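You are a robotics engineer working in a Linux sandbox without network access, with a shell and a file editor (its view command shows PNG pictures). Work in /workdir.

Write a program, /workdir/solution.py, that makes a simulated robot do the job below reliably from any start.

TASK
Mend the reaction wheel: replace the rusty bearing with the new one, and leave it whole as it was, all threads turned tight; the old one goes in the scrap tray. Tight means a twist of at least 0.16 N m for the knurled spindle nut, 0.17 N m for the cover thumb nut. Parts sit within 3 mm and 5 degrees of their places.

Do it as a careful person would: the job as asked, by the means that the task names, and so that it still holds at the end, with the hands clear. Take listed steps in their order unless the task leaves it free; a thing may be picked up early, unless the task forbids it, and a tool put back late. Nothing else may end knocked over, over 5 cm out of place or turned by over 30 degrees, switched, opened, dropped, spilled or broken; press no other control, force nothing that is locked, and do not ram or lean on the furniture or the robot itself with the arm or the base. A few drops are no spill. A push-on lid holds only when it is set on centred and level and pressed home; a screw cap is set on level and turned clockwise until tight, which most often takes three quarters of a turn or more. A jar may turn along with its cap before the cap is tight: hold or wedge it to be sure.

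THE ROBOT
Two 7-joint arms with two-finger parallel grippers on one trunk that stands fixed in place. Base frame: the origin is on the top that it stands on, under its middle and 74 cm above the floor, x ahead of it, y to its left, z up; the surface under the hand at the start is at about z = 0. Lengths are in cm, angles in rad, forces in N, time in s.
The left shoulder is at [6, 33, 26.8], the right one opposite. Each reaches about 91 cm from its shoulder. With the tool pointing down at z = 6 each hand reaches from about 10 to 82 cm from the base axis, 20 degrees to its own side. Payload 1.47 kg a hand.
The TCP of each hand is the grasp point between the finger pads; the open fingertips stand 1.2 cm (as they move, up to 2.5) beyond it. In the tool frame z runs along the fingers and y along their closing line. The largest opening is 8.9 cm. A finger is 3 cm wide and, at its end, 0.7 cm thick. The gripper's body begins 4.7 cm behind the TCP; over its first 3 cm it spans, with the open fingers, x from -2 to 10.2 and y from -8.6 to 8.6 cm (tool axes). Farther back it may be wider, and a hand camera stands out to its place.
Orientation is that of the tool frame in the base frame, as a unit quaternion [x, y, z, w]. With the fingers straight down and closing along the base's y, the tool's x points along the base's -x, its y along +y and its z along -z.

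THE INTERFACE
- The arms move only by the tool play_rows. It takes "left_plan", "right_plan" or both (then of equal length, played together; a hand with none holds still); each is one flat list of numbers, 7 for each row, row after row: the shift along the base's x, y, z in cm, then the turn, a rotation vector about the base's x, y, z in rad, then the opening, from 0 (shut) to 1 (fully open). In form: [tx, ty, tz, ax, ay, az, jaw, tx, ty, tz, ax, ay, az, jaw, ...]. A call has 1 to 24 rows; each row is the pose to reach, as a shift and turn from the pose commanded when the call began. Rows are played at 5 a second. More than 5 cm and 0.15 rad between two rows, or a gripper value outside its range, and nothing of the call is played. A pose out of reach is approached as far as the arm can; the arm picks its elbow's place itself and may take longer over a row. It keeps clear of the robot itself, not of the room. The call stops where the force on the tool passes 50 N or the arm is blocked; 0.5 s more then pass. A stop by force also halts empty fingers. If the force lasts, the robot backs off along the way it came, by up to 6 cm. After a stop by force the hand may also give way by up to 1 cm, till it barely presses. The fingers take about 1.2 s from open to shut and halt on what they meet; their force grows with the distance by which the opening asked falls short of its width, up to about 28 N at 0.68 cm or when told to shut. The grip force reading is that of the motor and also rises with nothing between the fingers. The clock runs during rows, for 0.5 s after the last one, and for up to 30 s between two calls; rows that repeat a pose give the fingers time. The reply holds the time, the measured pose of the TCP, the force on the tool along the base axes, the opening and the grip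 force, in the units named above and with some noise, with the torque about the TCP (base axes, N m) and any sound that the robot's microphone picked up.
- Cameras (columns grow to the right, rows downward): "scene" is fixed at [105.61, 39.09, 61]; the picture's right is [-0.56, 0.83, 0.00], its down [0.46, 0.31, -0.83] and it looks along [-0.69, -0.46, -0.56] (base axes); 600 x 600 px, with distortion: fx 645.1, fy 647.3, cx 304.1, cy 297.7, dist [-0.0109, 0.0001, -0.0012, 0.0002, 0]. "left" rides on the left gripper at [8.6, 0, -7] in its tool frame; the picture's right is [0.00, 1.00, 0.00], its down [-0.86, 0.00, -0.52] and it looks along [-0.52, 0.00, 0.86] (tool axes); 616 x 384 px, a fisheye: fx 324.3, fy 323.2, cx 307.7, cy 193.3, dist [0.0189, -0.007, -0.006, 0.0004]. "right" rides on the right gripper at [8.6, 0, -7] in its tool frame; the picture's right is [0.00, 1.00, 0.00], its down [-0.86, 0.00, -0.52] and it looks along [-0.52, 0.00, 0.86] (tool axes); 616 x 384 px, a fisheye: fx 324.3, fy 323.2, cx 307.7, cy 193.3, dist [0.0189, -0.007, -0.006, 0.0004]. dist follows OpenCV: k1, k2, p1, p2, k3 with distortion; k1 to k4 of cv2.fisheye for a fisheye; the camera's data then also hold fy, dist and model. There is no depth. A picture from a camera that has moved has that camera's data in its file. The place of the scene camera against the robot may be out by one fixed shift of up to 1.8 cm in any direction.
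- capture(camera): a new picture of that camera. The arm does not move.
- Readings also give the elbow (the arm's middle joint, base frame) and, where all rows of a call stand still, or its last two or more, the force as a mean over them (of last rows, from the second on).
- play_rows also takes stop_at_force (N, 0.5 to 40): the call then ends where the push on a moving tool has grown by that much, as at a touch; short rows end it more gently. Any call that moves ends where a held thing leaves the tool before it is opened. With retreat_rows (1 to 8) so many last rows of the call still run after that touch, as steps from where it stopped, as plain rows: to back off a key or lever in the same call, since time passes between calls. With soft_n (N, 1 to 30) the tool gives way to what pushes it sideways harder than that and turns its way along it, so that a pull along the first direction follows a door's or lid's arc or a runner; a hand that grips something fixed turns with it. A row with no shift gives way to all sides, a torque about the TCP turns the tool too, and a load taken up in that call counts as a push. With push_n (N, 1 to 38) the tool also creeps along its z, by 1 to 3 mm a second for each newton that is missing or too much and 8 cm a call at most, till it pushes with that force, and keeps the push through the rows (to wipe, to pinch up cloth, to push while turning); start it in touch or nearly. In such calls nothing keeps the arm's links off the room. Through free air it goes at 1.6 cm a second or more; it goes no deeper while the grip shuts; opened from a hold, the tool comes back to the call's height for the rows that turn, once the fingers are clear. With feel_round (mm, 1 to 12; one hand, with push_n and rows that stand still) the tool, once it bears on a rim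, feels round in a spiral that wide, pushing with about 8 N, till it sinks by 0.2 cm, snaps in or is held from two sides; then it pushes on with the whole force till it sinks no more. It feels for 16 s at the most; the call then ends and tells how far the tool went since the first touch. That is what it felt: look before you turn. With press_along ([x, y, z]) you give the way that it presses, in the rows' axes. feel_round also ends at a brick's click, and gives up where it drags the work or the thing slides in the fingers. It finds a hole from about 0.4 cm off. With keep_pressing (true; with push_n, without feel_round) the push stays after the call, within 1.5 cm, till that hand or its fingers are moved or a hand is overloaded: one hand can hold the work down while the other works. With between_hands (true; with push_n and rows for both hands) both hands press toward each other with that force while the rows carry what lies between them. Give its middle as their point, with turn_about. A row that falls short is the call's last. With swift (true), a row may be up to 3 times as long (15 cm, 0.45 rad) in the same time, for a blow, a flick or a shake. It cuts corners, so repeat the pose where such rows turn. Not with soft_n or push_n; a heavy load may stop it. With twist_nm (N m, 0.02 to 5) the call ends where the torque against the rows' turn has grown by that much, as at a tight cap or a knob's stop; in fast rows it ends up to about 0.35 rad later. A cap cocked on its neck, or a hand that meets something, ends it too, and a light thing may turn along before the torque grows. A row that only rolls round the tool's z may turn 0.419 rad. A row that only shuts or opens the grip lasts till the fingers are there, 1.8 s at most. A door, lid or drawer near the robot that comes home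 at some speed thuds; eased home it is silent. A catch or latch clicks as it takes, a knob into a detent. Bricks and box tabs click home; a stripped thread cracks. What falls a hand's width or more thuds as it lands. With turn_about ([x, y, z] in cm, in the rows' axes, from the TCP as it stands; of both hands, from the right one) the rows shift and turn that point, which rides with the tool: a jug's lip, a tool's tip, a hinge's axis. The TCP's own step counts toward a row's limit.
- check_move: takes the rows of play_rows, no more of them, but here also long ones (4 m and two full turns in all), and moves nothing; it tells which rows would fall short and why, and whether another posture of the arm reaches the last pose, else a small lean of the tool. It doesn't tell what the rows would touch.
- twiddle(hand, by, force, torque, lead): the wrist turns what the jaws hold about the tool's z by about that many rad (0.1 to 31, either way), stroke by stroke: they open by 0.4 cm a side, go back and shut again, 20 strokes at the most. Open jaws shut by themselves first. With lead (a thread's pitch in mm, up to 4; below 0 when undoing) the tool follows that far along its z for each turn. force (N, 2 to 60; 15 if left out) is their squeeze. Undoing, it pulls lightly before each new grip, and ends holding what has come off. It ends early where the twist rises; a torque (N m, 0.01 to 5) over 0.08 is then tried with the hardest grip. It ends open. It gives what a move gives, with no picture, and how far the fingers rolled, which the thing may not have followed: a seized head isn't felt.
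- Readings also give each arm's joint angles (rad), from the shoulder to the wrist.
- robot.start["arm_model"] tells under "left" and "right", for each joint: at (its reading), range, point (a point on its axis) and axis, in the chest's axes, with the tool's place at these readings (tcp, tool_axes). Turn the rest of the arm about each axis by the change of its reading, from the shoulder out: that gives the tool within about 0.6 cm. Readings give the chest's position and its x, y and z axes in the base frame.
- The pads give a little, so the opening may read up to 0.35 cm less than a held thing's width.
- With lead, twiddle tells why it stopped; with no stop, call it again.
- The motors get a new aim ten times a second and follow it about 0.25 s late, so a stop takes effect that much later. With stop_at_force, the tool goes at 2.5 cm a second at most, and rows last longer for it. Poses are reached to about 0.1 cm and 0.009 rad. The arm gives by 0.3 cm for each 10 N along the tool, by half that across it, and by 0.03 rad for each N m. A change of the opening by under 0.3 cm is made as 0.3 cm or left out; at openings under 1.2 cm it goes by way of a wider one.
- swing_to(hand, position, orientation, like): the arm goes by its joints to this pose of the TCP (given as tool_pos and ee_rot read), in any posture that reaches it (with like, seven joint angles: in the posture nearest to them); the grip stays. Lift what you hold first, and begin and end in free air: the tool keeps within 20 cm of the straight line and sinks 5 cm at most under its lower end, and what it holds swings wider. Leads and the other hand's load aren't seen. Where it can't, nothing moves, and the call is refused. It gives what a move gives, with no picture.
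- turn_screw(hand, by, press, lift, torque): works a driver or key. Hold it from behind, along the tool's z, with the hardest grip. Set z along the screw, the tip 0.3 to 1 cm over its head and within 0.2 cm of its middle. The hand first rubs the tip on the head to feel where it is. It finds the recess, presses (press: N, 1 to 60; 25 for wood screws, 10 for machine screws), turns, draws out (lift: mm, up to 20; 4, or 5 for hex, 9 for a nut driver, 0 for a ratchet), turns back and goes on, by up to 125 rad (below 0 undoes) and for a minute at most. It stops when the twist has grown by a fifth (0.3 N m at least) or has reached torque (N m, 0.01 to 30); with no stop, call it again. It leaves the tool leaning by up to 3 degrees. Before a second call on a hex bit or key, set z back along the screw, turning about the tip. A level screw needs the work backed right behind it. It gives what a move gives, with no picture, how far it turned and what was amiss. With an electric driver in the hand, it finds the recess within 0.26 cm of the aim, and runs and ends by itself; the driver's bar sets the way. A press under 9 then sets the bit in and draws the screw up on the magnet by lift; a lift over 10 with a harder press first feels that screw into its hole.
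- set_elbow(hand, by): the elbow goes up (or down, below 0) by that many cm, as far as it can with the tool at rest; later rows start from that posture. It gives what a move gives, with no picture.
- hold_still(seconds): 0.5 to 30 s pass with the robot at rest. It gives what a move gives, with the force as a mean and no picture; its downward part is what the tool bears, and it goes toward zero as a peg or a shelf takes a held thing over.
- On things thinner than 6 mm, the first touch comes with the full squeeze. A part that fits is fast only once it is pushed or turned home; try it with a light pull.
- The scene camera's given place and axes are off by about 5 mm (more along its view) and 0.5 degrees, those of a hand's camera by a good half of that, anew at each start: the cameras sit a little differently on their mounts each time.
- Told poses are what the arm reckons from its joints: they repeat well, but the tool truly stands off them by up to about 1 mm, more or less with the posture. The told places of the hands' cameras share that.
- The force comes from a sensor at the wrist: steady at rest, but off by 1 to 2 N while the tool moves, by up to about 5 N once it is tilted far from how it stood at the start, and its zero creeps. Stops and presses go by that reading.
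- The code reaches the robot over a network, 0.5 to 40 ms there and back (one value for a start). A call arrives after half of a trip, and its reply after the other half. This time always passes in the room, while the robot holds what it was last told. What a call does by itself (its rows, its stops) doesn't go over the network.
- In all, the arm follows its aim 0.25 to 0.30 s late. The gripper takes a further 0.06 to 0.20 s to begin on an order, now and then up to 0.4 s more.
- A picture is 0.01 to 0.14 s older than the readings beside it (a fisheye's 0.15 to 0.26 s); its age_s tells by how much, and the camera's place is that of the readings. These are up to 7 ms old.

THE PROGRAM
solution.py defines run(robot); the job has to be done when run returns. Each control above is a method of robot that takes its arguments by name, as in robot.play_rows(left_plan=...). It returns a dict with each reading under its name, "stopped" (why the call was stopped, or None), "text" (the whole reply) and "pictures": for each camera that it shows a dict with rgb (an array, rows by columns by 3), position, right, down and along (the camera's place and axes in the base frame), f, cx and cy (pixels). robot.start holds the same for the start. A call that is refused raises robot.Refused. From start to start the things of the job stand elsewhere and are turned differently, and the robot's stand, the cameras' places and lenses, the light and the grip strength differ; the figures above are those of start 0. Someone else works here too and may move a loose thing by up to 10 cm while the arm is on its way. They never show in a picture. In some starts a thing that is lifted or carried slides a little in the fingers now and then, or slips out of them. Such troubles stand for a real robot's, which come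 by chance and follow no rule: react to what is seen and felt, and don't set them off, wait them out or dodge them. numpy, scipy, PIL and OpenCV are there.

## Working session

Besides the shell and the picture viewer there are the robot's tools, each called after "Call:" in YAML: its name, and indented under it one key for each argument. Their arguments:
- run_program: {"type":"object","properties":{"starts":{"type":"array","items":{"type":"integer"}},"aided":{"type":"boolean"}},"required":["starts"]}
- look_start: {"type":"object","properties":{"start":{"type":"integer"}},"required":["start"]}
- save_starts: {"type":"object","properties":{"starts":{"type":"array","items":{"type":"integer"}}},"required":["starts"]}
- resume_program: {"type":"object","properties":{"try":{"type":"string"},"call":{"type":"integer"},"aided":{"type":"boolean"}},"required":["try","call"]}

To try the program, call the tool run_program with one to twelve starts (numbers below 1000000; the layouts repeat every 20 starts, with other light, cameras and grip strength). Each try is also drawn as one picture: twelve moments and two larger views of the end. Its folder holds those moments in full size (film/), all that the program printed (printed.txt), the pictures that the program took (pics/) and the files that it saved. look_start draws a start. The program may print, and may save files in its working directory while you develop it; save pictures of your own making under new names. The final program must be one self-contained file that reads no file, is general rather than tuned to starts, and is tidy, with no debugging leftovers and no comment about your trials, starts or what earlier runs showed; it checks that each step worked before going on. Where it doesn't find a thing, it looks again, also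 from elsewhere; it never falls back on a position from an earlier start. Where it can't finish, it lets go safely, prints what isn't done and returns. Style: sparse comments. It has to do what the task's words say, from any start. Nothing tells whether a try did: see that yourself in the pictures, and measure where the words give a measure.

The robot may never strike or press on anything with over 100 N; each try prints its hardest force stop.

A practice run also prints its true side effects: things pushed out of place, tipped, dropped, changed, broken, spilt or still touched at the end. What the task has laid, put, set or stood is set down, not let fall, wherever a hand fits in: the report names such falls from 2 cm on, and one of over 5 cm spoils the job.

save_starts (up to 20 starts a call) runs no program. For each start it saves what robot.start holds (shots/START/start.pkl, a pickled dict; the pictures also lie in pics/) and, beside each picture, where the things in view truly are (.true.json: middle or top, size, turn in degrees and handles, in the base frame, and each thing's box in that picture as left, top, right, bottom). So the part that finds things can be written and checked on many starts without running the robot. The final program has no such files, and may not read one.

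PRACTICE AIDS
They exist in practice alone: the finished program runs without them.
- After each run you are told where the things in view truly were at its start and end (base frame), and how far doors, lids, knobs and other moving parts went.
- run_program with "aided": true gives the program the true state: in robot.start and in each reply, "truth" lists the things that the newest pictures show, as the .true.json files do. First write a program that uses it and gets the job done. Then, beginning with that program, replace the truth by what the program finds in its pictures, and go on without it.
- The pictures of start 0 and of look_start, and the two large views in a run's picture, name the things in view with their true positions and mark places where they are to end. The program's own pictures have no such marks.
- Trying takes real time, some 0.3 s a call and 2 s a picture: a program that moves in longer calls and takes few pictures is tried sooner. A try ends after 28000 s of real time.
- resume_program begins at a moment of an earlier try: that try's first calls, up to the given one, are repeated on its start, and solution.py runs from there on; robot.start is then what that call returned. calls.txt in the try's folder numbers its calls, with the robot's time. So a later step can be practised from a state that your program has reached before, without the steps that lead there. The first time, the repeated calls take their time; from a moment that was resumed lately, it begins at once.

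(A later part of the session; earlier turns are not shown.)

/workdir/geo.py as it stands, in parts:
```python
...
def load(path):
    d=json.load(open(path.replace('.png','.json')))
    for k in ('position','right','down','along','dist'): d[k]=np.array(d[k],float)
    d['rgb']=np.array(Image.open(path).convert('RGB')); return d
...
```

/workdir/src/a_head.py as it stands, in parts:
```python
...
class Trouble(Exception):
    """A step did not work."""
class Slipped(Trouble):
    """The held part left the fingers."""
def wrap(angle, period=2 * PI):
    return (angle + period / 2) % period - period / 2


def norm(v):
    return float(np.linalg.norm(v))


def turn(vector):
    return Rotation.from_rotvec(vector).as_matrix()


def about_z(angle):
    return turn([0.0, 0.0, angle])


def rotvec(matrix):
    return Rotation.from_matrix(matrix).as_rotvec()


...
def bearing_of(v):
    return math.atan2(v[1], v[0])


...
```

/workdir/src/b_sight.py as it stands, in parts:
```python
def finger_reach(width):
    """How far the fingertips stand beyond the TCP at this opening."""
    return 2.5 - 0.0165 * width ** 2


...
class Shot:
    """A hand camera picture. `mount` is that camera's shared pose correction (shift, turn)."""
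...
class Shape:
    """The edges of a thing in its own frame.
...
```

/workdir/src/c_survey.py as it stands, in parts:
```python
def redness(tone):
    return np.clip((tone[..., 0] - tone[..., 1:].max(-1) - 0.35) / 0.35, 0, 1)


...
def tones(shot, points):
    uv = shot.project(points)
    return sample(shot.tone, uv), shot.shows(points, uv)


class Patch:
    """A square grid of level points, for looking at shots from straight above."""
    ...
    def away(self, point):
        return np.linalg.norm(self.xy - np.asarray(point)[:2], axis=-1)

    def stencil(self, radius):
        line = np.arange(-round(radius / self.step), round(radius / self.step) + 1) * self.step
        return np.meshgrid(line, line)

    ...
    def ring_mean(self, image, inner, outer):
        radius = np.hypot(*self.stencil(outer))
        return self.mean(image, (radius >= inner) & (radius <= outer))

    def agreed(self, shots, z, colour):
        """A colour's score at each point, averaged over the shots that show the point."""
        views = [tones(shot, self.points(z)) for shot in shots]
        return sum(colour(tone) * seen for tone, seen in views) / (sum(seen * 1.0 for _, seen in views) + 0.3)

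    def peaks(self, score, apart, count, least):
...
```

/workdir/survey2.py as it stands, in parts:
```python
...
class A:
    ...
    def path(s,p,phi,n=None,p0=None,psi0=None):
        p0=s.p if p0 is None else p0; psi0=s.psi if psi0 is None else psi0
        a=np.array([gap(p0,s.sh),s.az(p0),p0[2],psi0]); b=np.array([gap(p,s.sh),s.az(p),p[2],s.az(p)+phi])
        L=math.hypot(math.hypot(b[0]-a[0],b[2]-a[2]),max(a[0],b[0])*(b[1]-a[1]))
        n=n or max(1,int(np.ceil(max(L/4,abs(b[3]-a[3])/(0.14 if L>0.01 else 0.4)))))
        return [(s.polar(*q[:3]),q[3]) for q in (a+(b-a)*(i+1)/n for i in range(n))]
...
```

View /workdir/v/a.png

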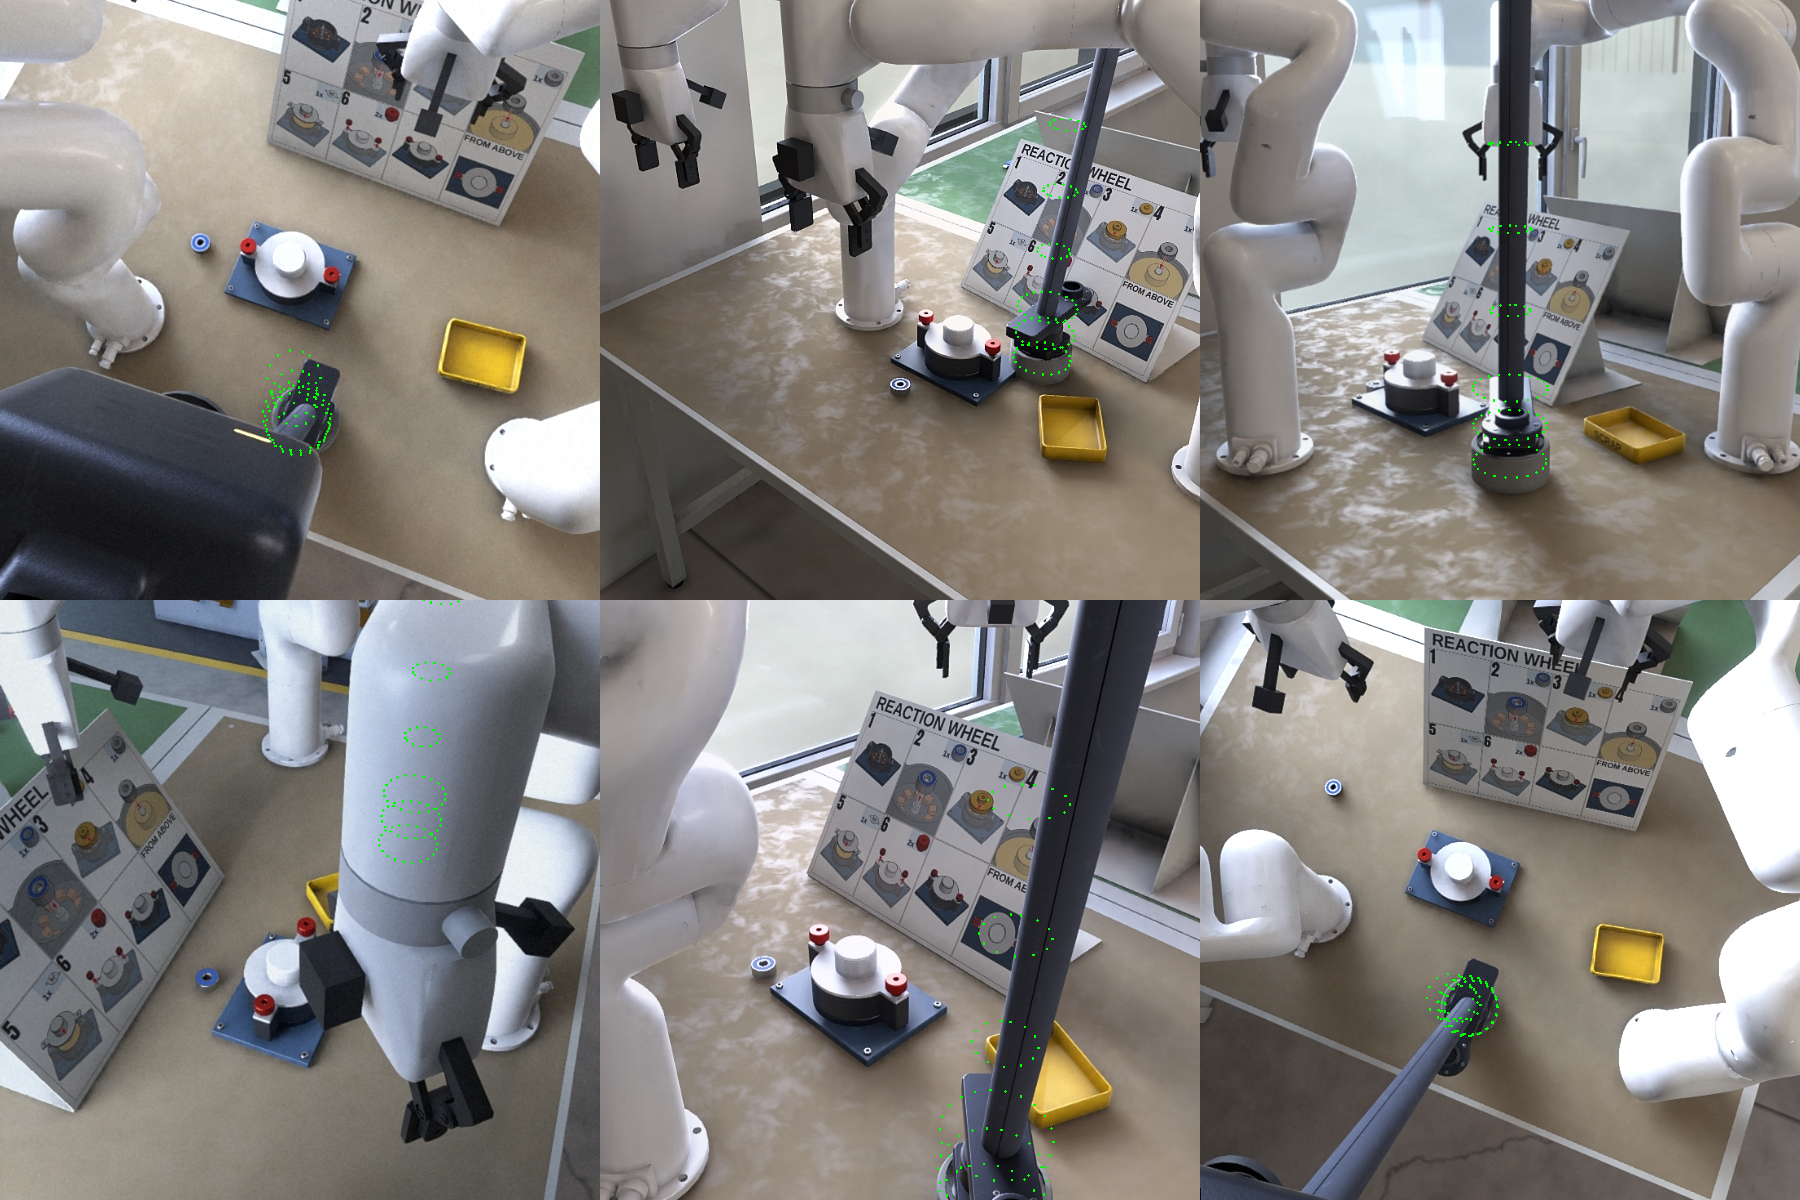

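```bash
cd /workdir; cat > src/d_parts.py <<'E'
def outline(corners, z):
    return [((*a, z), (*b, z)) for a, b in zip(corners, corners[1:] + corners[:1])]


def round_shape(solids, circles):
    return Shape([(0, 0, *s) for s in solids], [(0, 0, *c) for c in circles], spacing=0.2)


EITHER = (1, -1)
WHEEL = Shape(
    solids=[(0, 0, 5.38, 0, 5.55), (0, 0, 2.25, 5.5, 8.5)]
    + [(s * STUD_SPAN, 0, 1.15, 6.3, 7.55) for s in EITHER]
    + [(s * x, 0, 1.35, 0, 5.55) for s in EITHER for x in (5.8, 6.9)],
    circles=[(0, 0, 5.43, 5.55), (0, 0, 2.3, 8.55)]
    + [(s * STUD_SPAN, 0, r, 7.6) for s in EITHER for r in (1.16, 0.315)]
    + [(s * 8.21, t * 5.7, 0.21, 1.05) for s in EITHER for t in EITHER],
    lines=outline([(8.97, 6.52), (-8.97, 6.52), (-8.97, -6.52), (8.97, -6.52)], 0.97))


class Part:
    """A loose part. Heights count from its underside; `place` is the middle of that underside."""

    pitch = 0.0
    keyed = False

    def __init__(self):
        self.place, self.axes, self.seat = None, np.eye(3), None
        self.seated = False

    def face(self):
        """Points on top of the part that have its colour."""
        radius, z = self.colour_ring
        return np.array([at(radius * ray(a), z) for a in np.arange(16) * PI / 8])


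class ThumbNut(Part):
    name, radius, height, width, grip = "thumb nut", 1.2, 2.0, 2.35, 2.95
    seat_z, entry_z, start_z, pitch = 5.6, 6.8, 6.2, 0.1
    shape = round_shape([(1.15, 0.7, 2.0)], [(1.16, 2.0), (0.315, 2.0)])
    colour_ring = (0.8, 2.0)

    @staticmethod
    def colour(tone):
        return np.clip((tone[..., 0] - tone[..., 1:].max(-1) - 0.05) / 0.4, 0, 1) ** 0.5 * (
            tone[..., 1] - tone[..., 2] < 0.5 * (tone[..., 0] - tone[..., 1]))


class SpindleNut(Part):
    name, radius, height, width, grip = "spindle nut", 1.4, 1.5, 2.77, 2.65
    seat_z, entry_z, start_z, pitch = 6.25, 7.3, 7.15, 0.15
    shape = round_shape([(1.35, 0, 1.5)], [(1.36, 1.5), (0.52, 1.5)])
    colour_ring = (0.95, 1.5)

    @staticmethod
    def colour(tone):
        return np.clip((0.6 - np.ptp(tone, axis=-1)) / 0.2, 0, 1)


class Cover(Part):
    name, radius, height, width, grip = "cover", 7.9, 3.3, 4.95, 3.0
    seat_z, entry_z, keyed = 5.2, 6.8, True
    shape = Shape(
        solids=[(0, 0, 2.3, 0.4, 3.3)] + [(s * 5.6, 0, 1.0, 0, 0.45) for s in EITHER],
        circles=[(0, 0, 5.43, 0.35), (0, 0, 2.3, 3.35)] + [(s * STUD_SPAN, 0, 0.38, 0.38) for s in EITHER],
        lines=[line for s in EITHER for line in outline([(s * 5.5, 1), (s * 7.9, 1), (s * 7.9, -1), (s * 5.5, -1)], 0.35)[:3]],
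        spacing=0.2)
    colour_ring = (4.0, 0.4)
    colour = staticmethod(paleness)


class Flywheel(Part):
    name, radius, height, width, grip = "flywheel", 4.5, 3.1, 3.59, 4.25
    seat_z, entry_z = 3.15, 7.3
    shape = round_shape([(1.78, 1.6, 3.1)], [(4.48, 1.6), (1.78, 3.1), (0.55, 3.1)])
    colour_ring = (3.2, 1.6)

    @staticmethod
    def colour(tone):
        return np.clip((tone[..., 0] - tone[..., 2] - 0.3) / 0.4, 0, 1)


class Bearing(Part):
    radius, height, width, grip = 1.6, 1.4, 3.19, 2.6
    seat_z, entry_z = 3.0, 7.3
    shape = round_shape([(1.55, 0, 1.4)], [(1.58, 1.4), (1.35, 1.4), (0.82, 1.4), (0.55, 1.4)])
    colour_ring = (1.08, 1.4)


class NewBearing(Bearing):
    name = "new bearing"
    colour = staticmethod(blueness)


class OldBearing(Bearing):
    name = "rusty bearing"
    colour_ring = (1.5, 1.3)

    @staticmethod
    def colour(tone):
        return np.clip((tone[..., 0] - tone[..., 1]) / 0.15, 0, 1) * (1 - redness(tone) * 0.6)


def colour_share(shots, part, place, axes):
    views = [tones(shot, place + part.face() @ axes.T) for shot in shots]
    return sum((part.colour(tone) * seen).sum() for tone, seen in views) / (sum(seen.sum() for _, seen in views) + 1)


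def ring_score(shot, part, patch, base):
    """How well the edges round each point of the patch match the part's circles."""
    circles = [(radius, z) for x, y, radius, z in part.shape.circles if x == y == 0]
    total = 0.0
    for z in {z for _, z in circles}:
        tone, seen = tones(shot, patch.points(base + z))
        down, right = np.gradient(cv2.GaussianBlur(tone, (0, 0), 0.7), patch.step, axis=(0, 1))
        xx, yy, xy = (right * right).sum(-1), (down * down).sum(-1), (right * down).sum(-1)
        scale = seen / (xx + yy + 0.3)
        radii = [r for r, height in circles if height == z]
        x, y = patch.stencil(max(radii) + 2 * patch.step)
        far = np.hypot(x, y) + 1e-9
        rings = [np.maximum(1 - np.abs(far - r) / patch.step, 0) for r in radii]
        ring = sum(r / r.sum() for r in rings) / far ** 2
        for image, kernel in ((xx - yy, x * x - y * y), (2 * xy, 2 * x * y)):
            total = total + cv2.filter2D((image * scale).astype(np.float32), -1, (ring * kernel).astype(np.float32))
    return total / len(circles)


def best_turn(shots, part, place):
    """The direction of the cover's ears."""
    if not part.keyed:
        return np.eye(3)
    ear = np.array([(s * x, y, 0.4) for s in EITHER for x in (6.0, 6.5, 7.0, 7.5) for y in (-0.7, 0.7, -1.4, 1.4)])
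    inside = np.abs(ear[:, 1]) < 1

    def contrast(yaw):
        total = 0.0
        for shot in shots:
            tone, seen = (v.reshape((-1, 2, 2) + v.shape[1:]) for v in tones(shot, place + ear @ about_z(yaw).T))
            total += (np.clip(tone[:, 0, :, 2] - tone[:, 1, :, 2], -0.3, 0.3) * seen.all(1)).sum()
        return total

    return about_z(max(np.arange(0, PI, 0.025), key=contrast))


def find_part(shots, part, near, span, bases=(0.0,), allowed=None, tilt=0.0, lift=0.05):
    """The fit of a part standing at one of the given heights within `span` of a point, or None."""
    patch = Patch(near, span + part.radius, 0.1 if span < 9 and part.radius < 2 else 0.14)
    options = []
    for base in bases:
        score = sum(ring_score(shot, part, patch, base) for shot in shots) / len(shots)
        radius, z = part.colour_ring
        tint = patch.ring_mean(patch.agreed(shots, base + z, part.colour), radius - 0.15, radius + 0.15)
        score = score * np.minimum(tint / 0.5, 1) * (patch.away(near) <= span)
        options += [(value, at(xy, base)) for xy, value in patch.peaks(score, 1.0, 4, 0.08)]
    options = [place for _, place in sorted(options, key=lambda o: -o[0]) if allowed is None or allowed(place)]
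    fits = [Fit(shots, part.shape, place, best_turn(shots, part, place), [0.3, 0.3, lift, tilt, tilt, 0.1 * part.keyed],
                (4, 3, 2, 1.5) if part.radius > 2 else (2.5, 2, 1.5)) for place in options[:4]]
    fits = [f for f in fits if f.support > 0.4 and f.count > 25 and colour_share(shots, part, f.place, f.axes) > 0.35]
    return max(fits, key=lambda f: f.support, default=None)


E
cat > src/e_arm.py <<'E'
class Pose:
    """A tool pose: the TCP, the camera side's direction (not wrapped), and a lean of the fingers that way."""

    def __init__(self, place, heading, lean=0.0):
        self.place, self.heading, self.lean = np.array(place, float), heading, lean

    @property
    def axes(self):
        return about_z(self.heading) @ turn([0, -self.lean, 0]) @ np.diag([1.0, -1.0, -1.0])

    def raised(self, by):
        return Pose(self.place + by * UP, self.heading, self.lean)

    def at_height(self, z):
        return Pose(at(self.place, z), self.heading, self.lean)

    def rolled_to(self, heading):
        return Pose(self.place, heading, self.lean)

    def toward(self, other, step=4.0, swing=0.13, pivot=None):
        """Rows from here to the other pose: straight, or curving round a pivot."""
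        a, b = (np.array([*p.place, p.heading, p.lean]) for p in (self, other))
        length, angle = norm(b[:3] - a[:3]), norm(b[3:] - a[3:])
        if pivot is not None:
            for q in a, b:
                q[:2] = gap(q, pivot), bearing_of(q[:2] - pivot[:2])
            length = norm([b[0] - a[0], max(a[0], b[0]) * (b[1] - a[1]), b[2] - a[2]])
        count = max(1, math.ceil(max(length / step, angle / swing) - 1e-6))
        rows = [a + (b - a) * (i + 1) / count for i in range(count)]
        return [Pose(q[:3] if pivot is None else at(pivot + q[0] * ray(q[1]), q[2]), q[3], q[4]) for q in rows]


class Load:
    """A held part and its pose in the tool frame."""

    def __init__(self, part, arm):
        self.part = part
        self.note(arm, part.place, part.axes)
        self.first_offset = self.offset

    def note(self, arm, place, axes):
        self.offset, self.axes = (place - arm.place) @ arm.axes, arm.axes.T @ axes


class Arm:
    OPEN = 8.88

    def __init__(self, robot, name):
        self.robot, self.name = robot, name
        self.side = 1 if name == "left" else -1
        self.shoulder = np.array([6.0, 33.0 * self.side, 26.8])
        self.mount, self.calibrated = np.zeros(6), False
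        self.opening, self.load = self.OPEN, None
        self.read(robot.start)
        self.aim_at_reading()

    def read(self, reply):
        def value(key):
            return reply[f"{self.name}_{key}"]

        self.place, self.axes = np.array(value("tool_pos")), Rotation.from_quat(value("ee_rot")).as_matrix()
        self.force = np.array(reply.get(f"{self.name}_mean force", value("wrist_force")))
        self.width, self.elbow = value("grip_width"), np.array(value("elbow"))
        self.roll = self.side * value("joint angles")[6]

    def aim_at_reading(self):
        guess = self.azimuth(self.place) + self.roll
        heading = guess + wrap(bearing_of(self.axes[:, 1]) + PI / 2 - guess)
        self.pose = Pose(self.place, heading, math.atan2(self.axes[:, 2] @ ray(heading), -self.axes[2, 2]))
        self.aim_place, self.aim_axes = self.place, self.axes

    def azimuth(self, point):
        return bearing_of(np.asarray(point)[:2] - self.shoulder[:2])

    def polar(self, radius, azimuth, z, roll=0.0):
        return Pose(at(self.shoulder + radius * ray(azimuth), z), azimuth + roll)

    def wrist(self, pose):
        fingers, out = pose.axes[:, 2], ray(self.azimuth(pose.place))
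        return pose.place - 24.7 * fingers - 7.6 * (out - (out @ fingers) * fingers)

    def in_range(self, pose):
        wrist = self.wrist(pose) - self.shoulder
        return norm(wrist) < 62.5 and wrist @ ray(self.azimuth(pose.place)) > 11.5

    def forearm(self, pose):
        """Points along the forearm, with the elbow taken to stand high."""
        wrist = self.wrist(pose)
        way = wrist - self.shoulder
        span = min(norm(way), 64.0)
        rise = math.acos(np.clip((29.8 ** 2 + span ** 2 - 35.1 ** 2) / (2 * 29.8 * span), -1, 1))
        rise += math.atan2(way[2], math.hypot(way[0], way[1]))
        elbow = self.shoulder + 29.8 * (math.cos(rise) * ray(bearing_of(way)) + math.sin(rise) * UP)
        return wrist + (elbow - wrist) * np.array([[0.0], [0.2], [0.4], [0.7]])

    def plan(self, poses, openings):
        rows, before = [], np.zeros(3)
        for pose, opening in zip(poses, openings):
            swing = rotvec(pose.axes @ self.aim_axes.T)
            other_way = swing * (1 - 2 * PI / max(norm(swing), 1e-9))
            before = min(swing, other_way, key=lambda v: norm(v - before)) if norm(swing) > 0.1 else swing
            rows += [*(pose.place - self.aim_place), *before, min(opening / self.OPEN, 1.0)]
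        return [float(v) for v in rows]

    def can_follow(self, poses):
        poses = poses[::-1][::len(poses) // 20 + 1][::-1]
        try:
            reply = self.robot.check_move(**{f"{self.name}_plan": self.plan(poses, [self.opening] * len(poses))})
        except self.robot.Refused:
            return False
        return "fall short" not in reply["text"]

    def play(self, poses, openings=None, **options):
        """Goes through the poses. Returns whether a stop that the options asked for ended it."""
        openings = openings or [self.opening] * len(poses)
        for i in range(0, len(poses), 24):
            rows = slice(i, i + 24)
            reply = self.robot.play_rows(**{f"{self.name}_plan": self.plan(poses[rows], openings[rows])}, **options)
            if self.played(reply, poses[rows], openings[rows][-1], "push_n" in options):
                return True
        return False

    def played(self, reply, poses, opening, pressed=False):
        start, stop = self.pose, reply["stopped"] or ""
        fell_short = "out of reach" in reply["text"]
        self.read(reply)
        self.opening = opening
        if "on the row's line" in stop:
            way = poses[-1].place - start.place
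            place = start.place + way * ((self.place - start.place) @ way) / (way @ way)
            self.pose = Pose(place, start.heading, start.lean)
            self.aim_place = place
        elif stop or fell_short or pressed:
            self.aim_at_reading()
        else:
            self.pose = poses[-1]
            self.aim_place, self.aim_axes = self.pose.place, self.pose.axes
        if self.load and opening == 0 and self.width < self.load.part.width - 1.0:
            part, self.load = self.load.part, None
            part.place, part.seated = at(self.place, 0), False
            raise Slipped(f"the {part.name} slipped out of the fingers")
        if fell_short or "passed its limit" in stop or "blocked" in stop:
            raise Trouble(f"the {self.name} arm did not get through: {stop or 'out of reach'}")
        return bool(stop)

    def go(self, pose, step=4.0, rest=0):
        self.play(self.pose.toward(pose, step) + [pose] * rest)

    def settle(self, pose, within=0.04):
        """Goes to the pose and trims away what the readings show to be left over."""
        self.go(pose, 2.5, rest=1)
        for _ in range(3):
            miss, twist = pose.place - self.place, rotvec(pose.axes @ self.axes.T)
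            if norm(miss * (1, 1, 0.4)) < within and norm(twist) < 0.007:
                break
            self.aim_place, self.aim_axes = self.aim_place - 0.8 * miss, turn(-0.8 * twist) @ self.aim_axes
            self.play([pose, pose])

    def feel_to(self, z, force, step=0.2):
        """Moves straight up or down to a height; returns whether it met resistance first."""
        return self.play(self.pose.toward(self.pose.at_height(z), step), stop_at_force=force)

    def set_opening(self, opening):
        self.play([self.pose], [opening])

    def rest(self):
        self.play([self.pose] * 3)
        return self.force

    def look(self):
        reply = self.robot.capture(camera=self.name)
        self.read(reply)
        return Shot(reply["pictures"][self.name], self.place, self.axes, self.width, self.mount)

    def raise_elbow(self):
        if self.elbow[2] < self.forearm(self.pose)[-1, 2] - 6:
            try:
                self.read(self.robot.set_elbow(hand=self.name, by=25))
            except self.robot.Refused:
                pass


def play_together(robot, paths):
    for i in range(0, max(map(len, paths.values())), 24):
        rows = {arm: (path + path[-1:] * 200)[i:min(i + 24, max(map(len, paths.values())))] for arm, path in paths.items()}
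        reply = robot.play_rows(**{f"{arm.name}_plan": arm.plan(poses, [arm.opening] * 24) for arm, poses in rows.items()})
        for arm in rows:
            arm.read(reply)
            arm.aim_at_reading()
        for arm, poses in rows.items():
            arm.played(reply, poses, arm.opening)


E
cat > src/f_room.py <<'E'
def beyond(a, b):
    """Signed distance to a corner, from the signed distances to its two faces."""
    return np.hypot(np.maximum(a, 0), np.maximum(b, 0)) + np.minimum(np.maximum(a, b), 0)


class Block:
    """An upright box with rounded corners that stands on the table."""

    def __init__(self, centre, top, radius=0.0, half=(0.0, 0.0), yaw=0.0):
        self.centre, self.top, self.radius, self.half, self.frame = at(centre, 0), top, radius, half, about_z(yaw)

    def distance(self, points):
        x, y, z = np.moveaxis((points - self.centre) @ self.frame, -1, 0)
        return beyond(beyond(np.abs(x) - self.half[0], np.abs(y) - self.half[1]) - self.radius, z - self.top)


ROBOT_BLOCKS = [Block((0, 0), 8, 4.8), Block((0, 0), 11, 1.0, (7, 1.5)), Block((-3, 0), 70, 1.8, (3, 0)),
                Block((6, 33), 3, 6.5), Block((6, -33), 3, 6.5), Block((6, 33), 32, 4.8), Block((6, -33), 32, 4.8)]


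def hand_balls(width):
    """Balls (x, y, z, radius) in the tool frame that fill the hand."""
    half, tip = width / 2, finger_reach(width)
    finger = [(x, half + 0.45, tip - 0.55, 0.6) for x in (-0.9, 0, 0.9)]
    finger += [(x, half + 0.7, tip - 2.2, 0.95) for x in (-0.7, 0.7)]
    finger += [(0, half + 1.2, tip - 4.5, 1.7), (0, half + 1.9, -5.8, 2.2)]
    body = [(0, 0, -7.2, 2.6), (8.3, 0, -7.3, 2.7), (8.6, 0, -9.5, 2.8), (5, 0, -12, 2.5),
            (0, 0, -11.5, 4.6), (0, 0, -17, 5.5), (0, 0, -23, 5.5)]
    return np.array([(x, s * y, z, r) for x, y, z, r in finger for s in EITHER] + body)


class Room:
    """What is known to stand on the table."""

    def __init__(self, parts):
        self.parts = parts
        self.wheel, self.wheel_yaw, self.tray, self.tray_yaw, self.leaflet = None, 0.0, None, 0.0, None

    def wheel_blocks(self):
        if self.wheel is None:
            return []
        return [Block(self.wheel, 1.4, 0, (9, 6.5), self.wheel_yaw), Block(self.wheel, 5.3, 5.4),
                Block(self.wheel, 5.3, 0, (7.9, 1.0), self.wheel_yaw), Block(self.wheel, 7.3, 0.6),
                *(Block(self.wheel + s * STUD_SPAN * ray(self.wheel_yaw), 6.8, 0.4) for s in EITHER)]

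    @staticmethod
    def part_blocks(part):
        z = part.place[2]
        if isinstance(part, Cover):
            ears = Block(part.place, z + 0.5, 0, (7.9, 1.0), bearing_of(part.axes[:, 0]))
            return [ears, Block(part.place, z + 0.5, 5.4), Block(part.place, z + part.height, 2.5)]
        if isinstance(part, Flywheel):
            return [Block(part.place, z + 1.6, part.radius), Block(part.place, z + part.height, 1.8)]
        return [Block(part.place, z + part.height, part.radius)]

    def obstacles(self, without=()):
        """`without` may name parts, "wheel" (with all that sits on it) and "tray"."""
        found = ROBOT_BLOCKS + ([self.leaflet] if self.leaflet else [])
        if "wheel" not in without:
            found += self.wheel_blocks()
        if "tray" not in without and self.tray is not None:
            found.append(Block(self.tray, TRAY[2], 0, (TRAY[0] / 2, TRAY[1] / 2), self.tray_yaw))
        for part in self.parts:
            if part.place is not None and part not in without and not (part.seated and "wheel" in without):
                found += self.part_blocks(part)
        return found

    def clearances(self, arm, poses, width, without=()):
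        """The gap between the hand with its load and the nearest obstacle, for each pose."""
        balls = hand_balls(width)
        if arm.load:
            part, without = arm.load.part, [*without, arm.load.part]
            rim = [at((part.radius - 0.4) * k * ray(a), 0.4) for a in np.arange(16) * PI / 8 for k in (0.5, 1)]
            balls = np.vstack([balls, np.c_[arm.load.offset + np.array(rim) @ arm.load.axes.T, [0.4] * len(rim)]])
        points = np.array([pose.place + balls[:, :3] @ pose.axes.T for pose in poses])
        gaps = np.min([(o.distance(points) - balls[:, 3]).min(1) for o in self.obstacles(without)], axis=0)
        if self.leaflet:
            gaps = np.minimum(gaps, self.leaflet.distance(np.array([arm.forearm(p) for p in poses])).min(1) - 5.5)
        return gaps

    def route(self, arm, goal, without=()):
        """Rows that take the hand up, across and down to the goal, as low as is safe; or None."""
        start = arm.pose
        width = arm.width if arm.load else arm.opening
        ends = self.clearances(arm, [start, goal], width, without)
        step = 3.0 if arm.load else 4.2
        vias = [None] if self.wheel is None else [None, self.wheel]
        options = []
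        for lift, via, pivot, turning in itertools.product((0, 2.5, 5, 9, 15, 24), vias, (None, arm.shoulder), (0, 1, 2)):
            z = max(start.place[2], goal.place[2]) + lift
            a, b = start.at_height(z), goal.at_height(z)
            first = Pose(a.place, arm.azimuth(a.place) + b.heading - arm.azimuth(b.place), a.lean)
            last = Pose(b.place, arm.azimuth(b.place) + a.heading - arm.azimuth(a.place), b.lean)
            stops = [[a, b], [a, first, b], [a, last, b]][turning]
            if via is not None:
                stops = [a, Pose(at(via, z), arm.azimuth(via) + (first, last)[turning % 2].heading
                                 - arm.azimuth((first, last)[turning % 2].place)), b]
            cost = lift + 3 * (via is not None) + 0.3 * (pivot is not None) + 0.6 * (turning > 0)
            options.append((cost, [start] + stops + [goal], pivot))
        checks = 0
        for _, stops, pivot in sorted(options, key=lambda o: o[0]):
            legs = [(p, q) for p, q in zip(stops, stops[1:])
                    if norm(q.place - p.place) + abs(q.heading - p.heading) + abs(q.lean - p.lean) > 1e-6]
            fine = [start] + [r for p, q in legs for r in p.toward(q, 1.5, 0.15, pivot)]
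            needed = np.full(len(fine), 1.5)
            for end, margin in zip((start, goal), ends):
                near = np.array([gap(p.place, end.place) < 3 for p in fine])
                needed[near] = np.minimum(needed[near], margin - 0.2)
            between = [p for p in fine if min(norm(p.place - start.place), norm(p.place - goal.place)) > 2]
            if not all(map(arm.in_range, between)) and arm.in_range(start) and arm.in_range(goal):
                continue
            if (self.clearances(arm, fine, width, without) < needed).any():
                continue
            rows = []
            for p, q in legs:
                rolling = norm(q.place - p.place) + abs(q.lean) + abs(p.lean) < 1e-6 and not arm.load
                rows += [p] * (not rows and rolling) + p.toward(q, step, 0.4 if rolling else 0.13, pivot) + [q]
            rows = rows or [goal]
            if arm.can_follow(rows):
                return rows
            checks += 1
            if checks > 5:
                break
        return None


E
```

```text
(no output)
```

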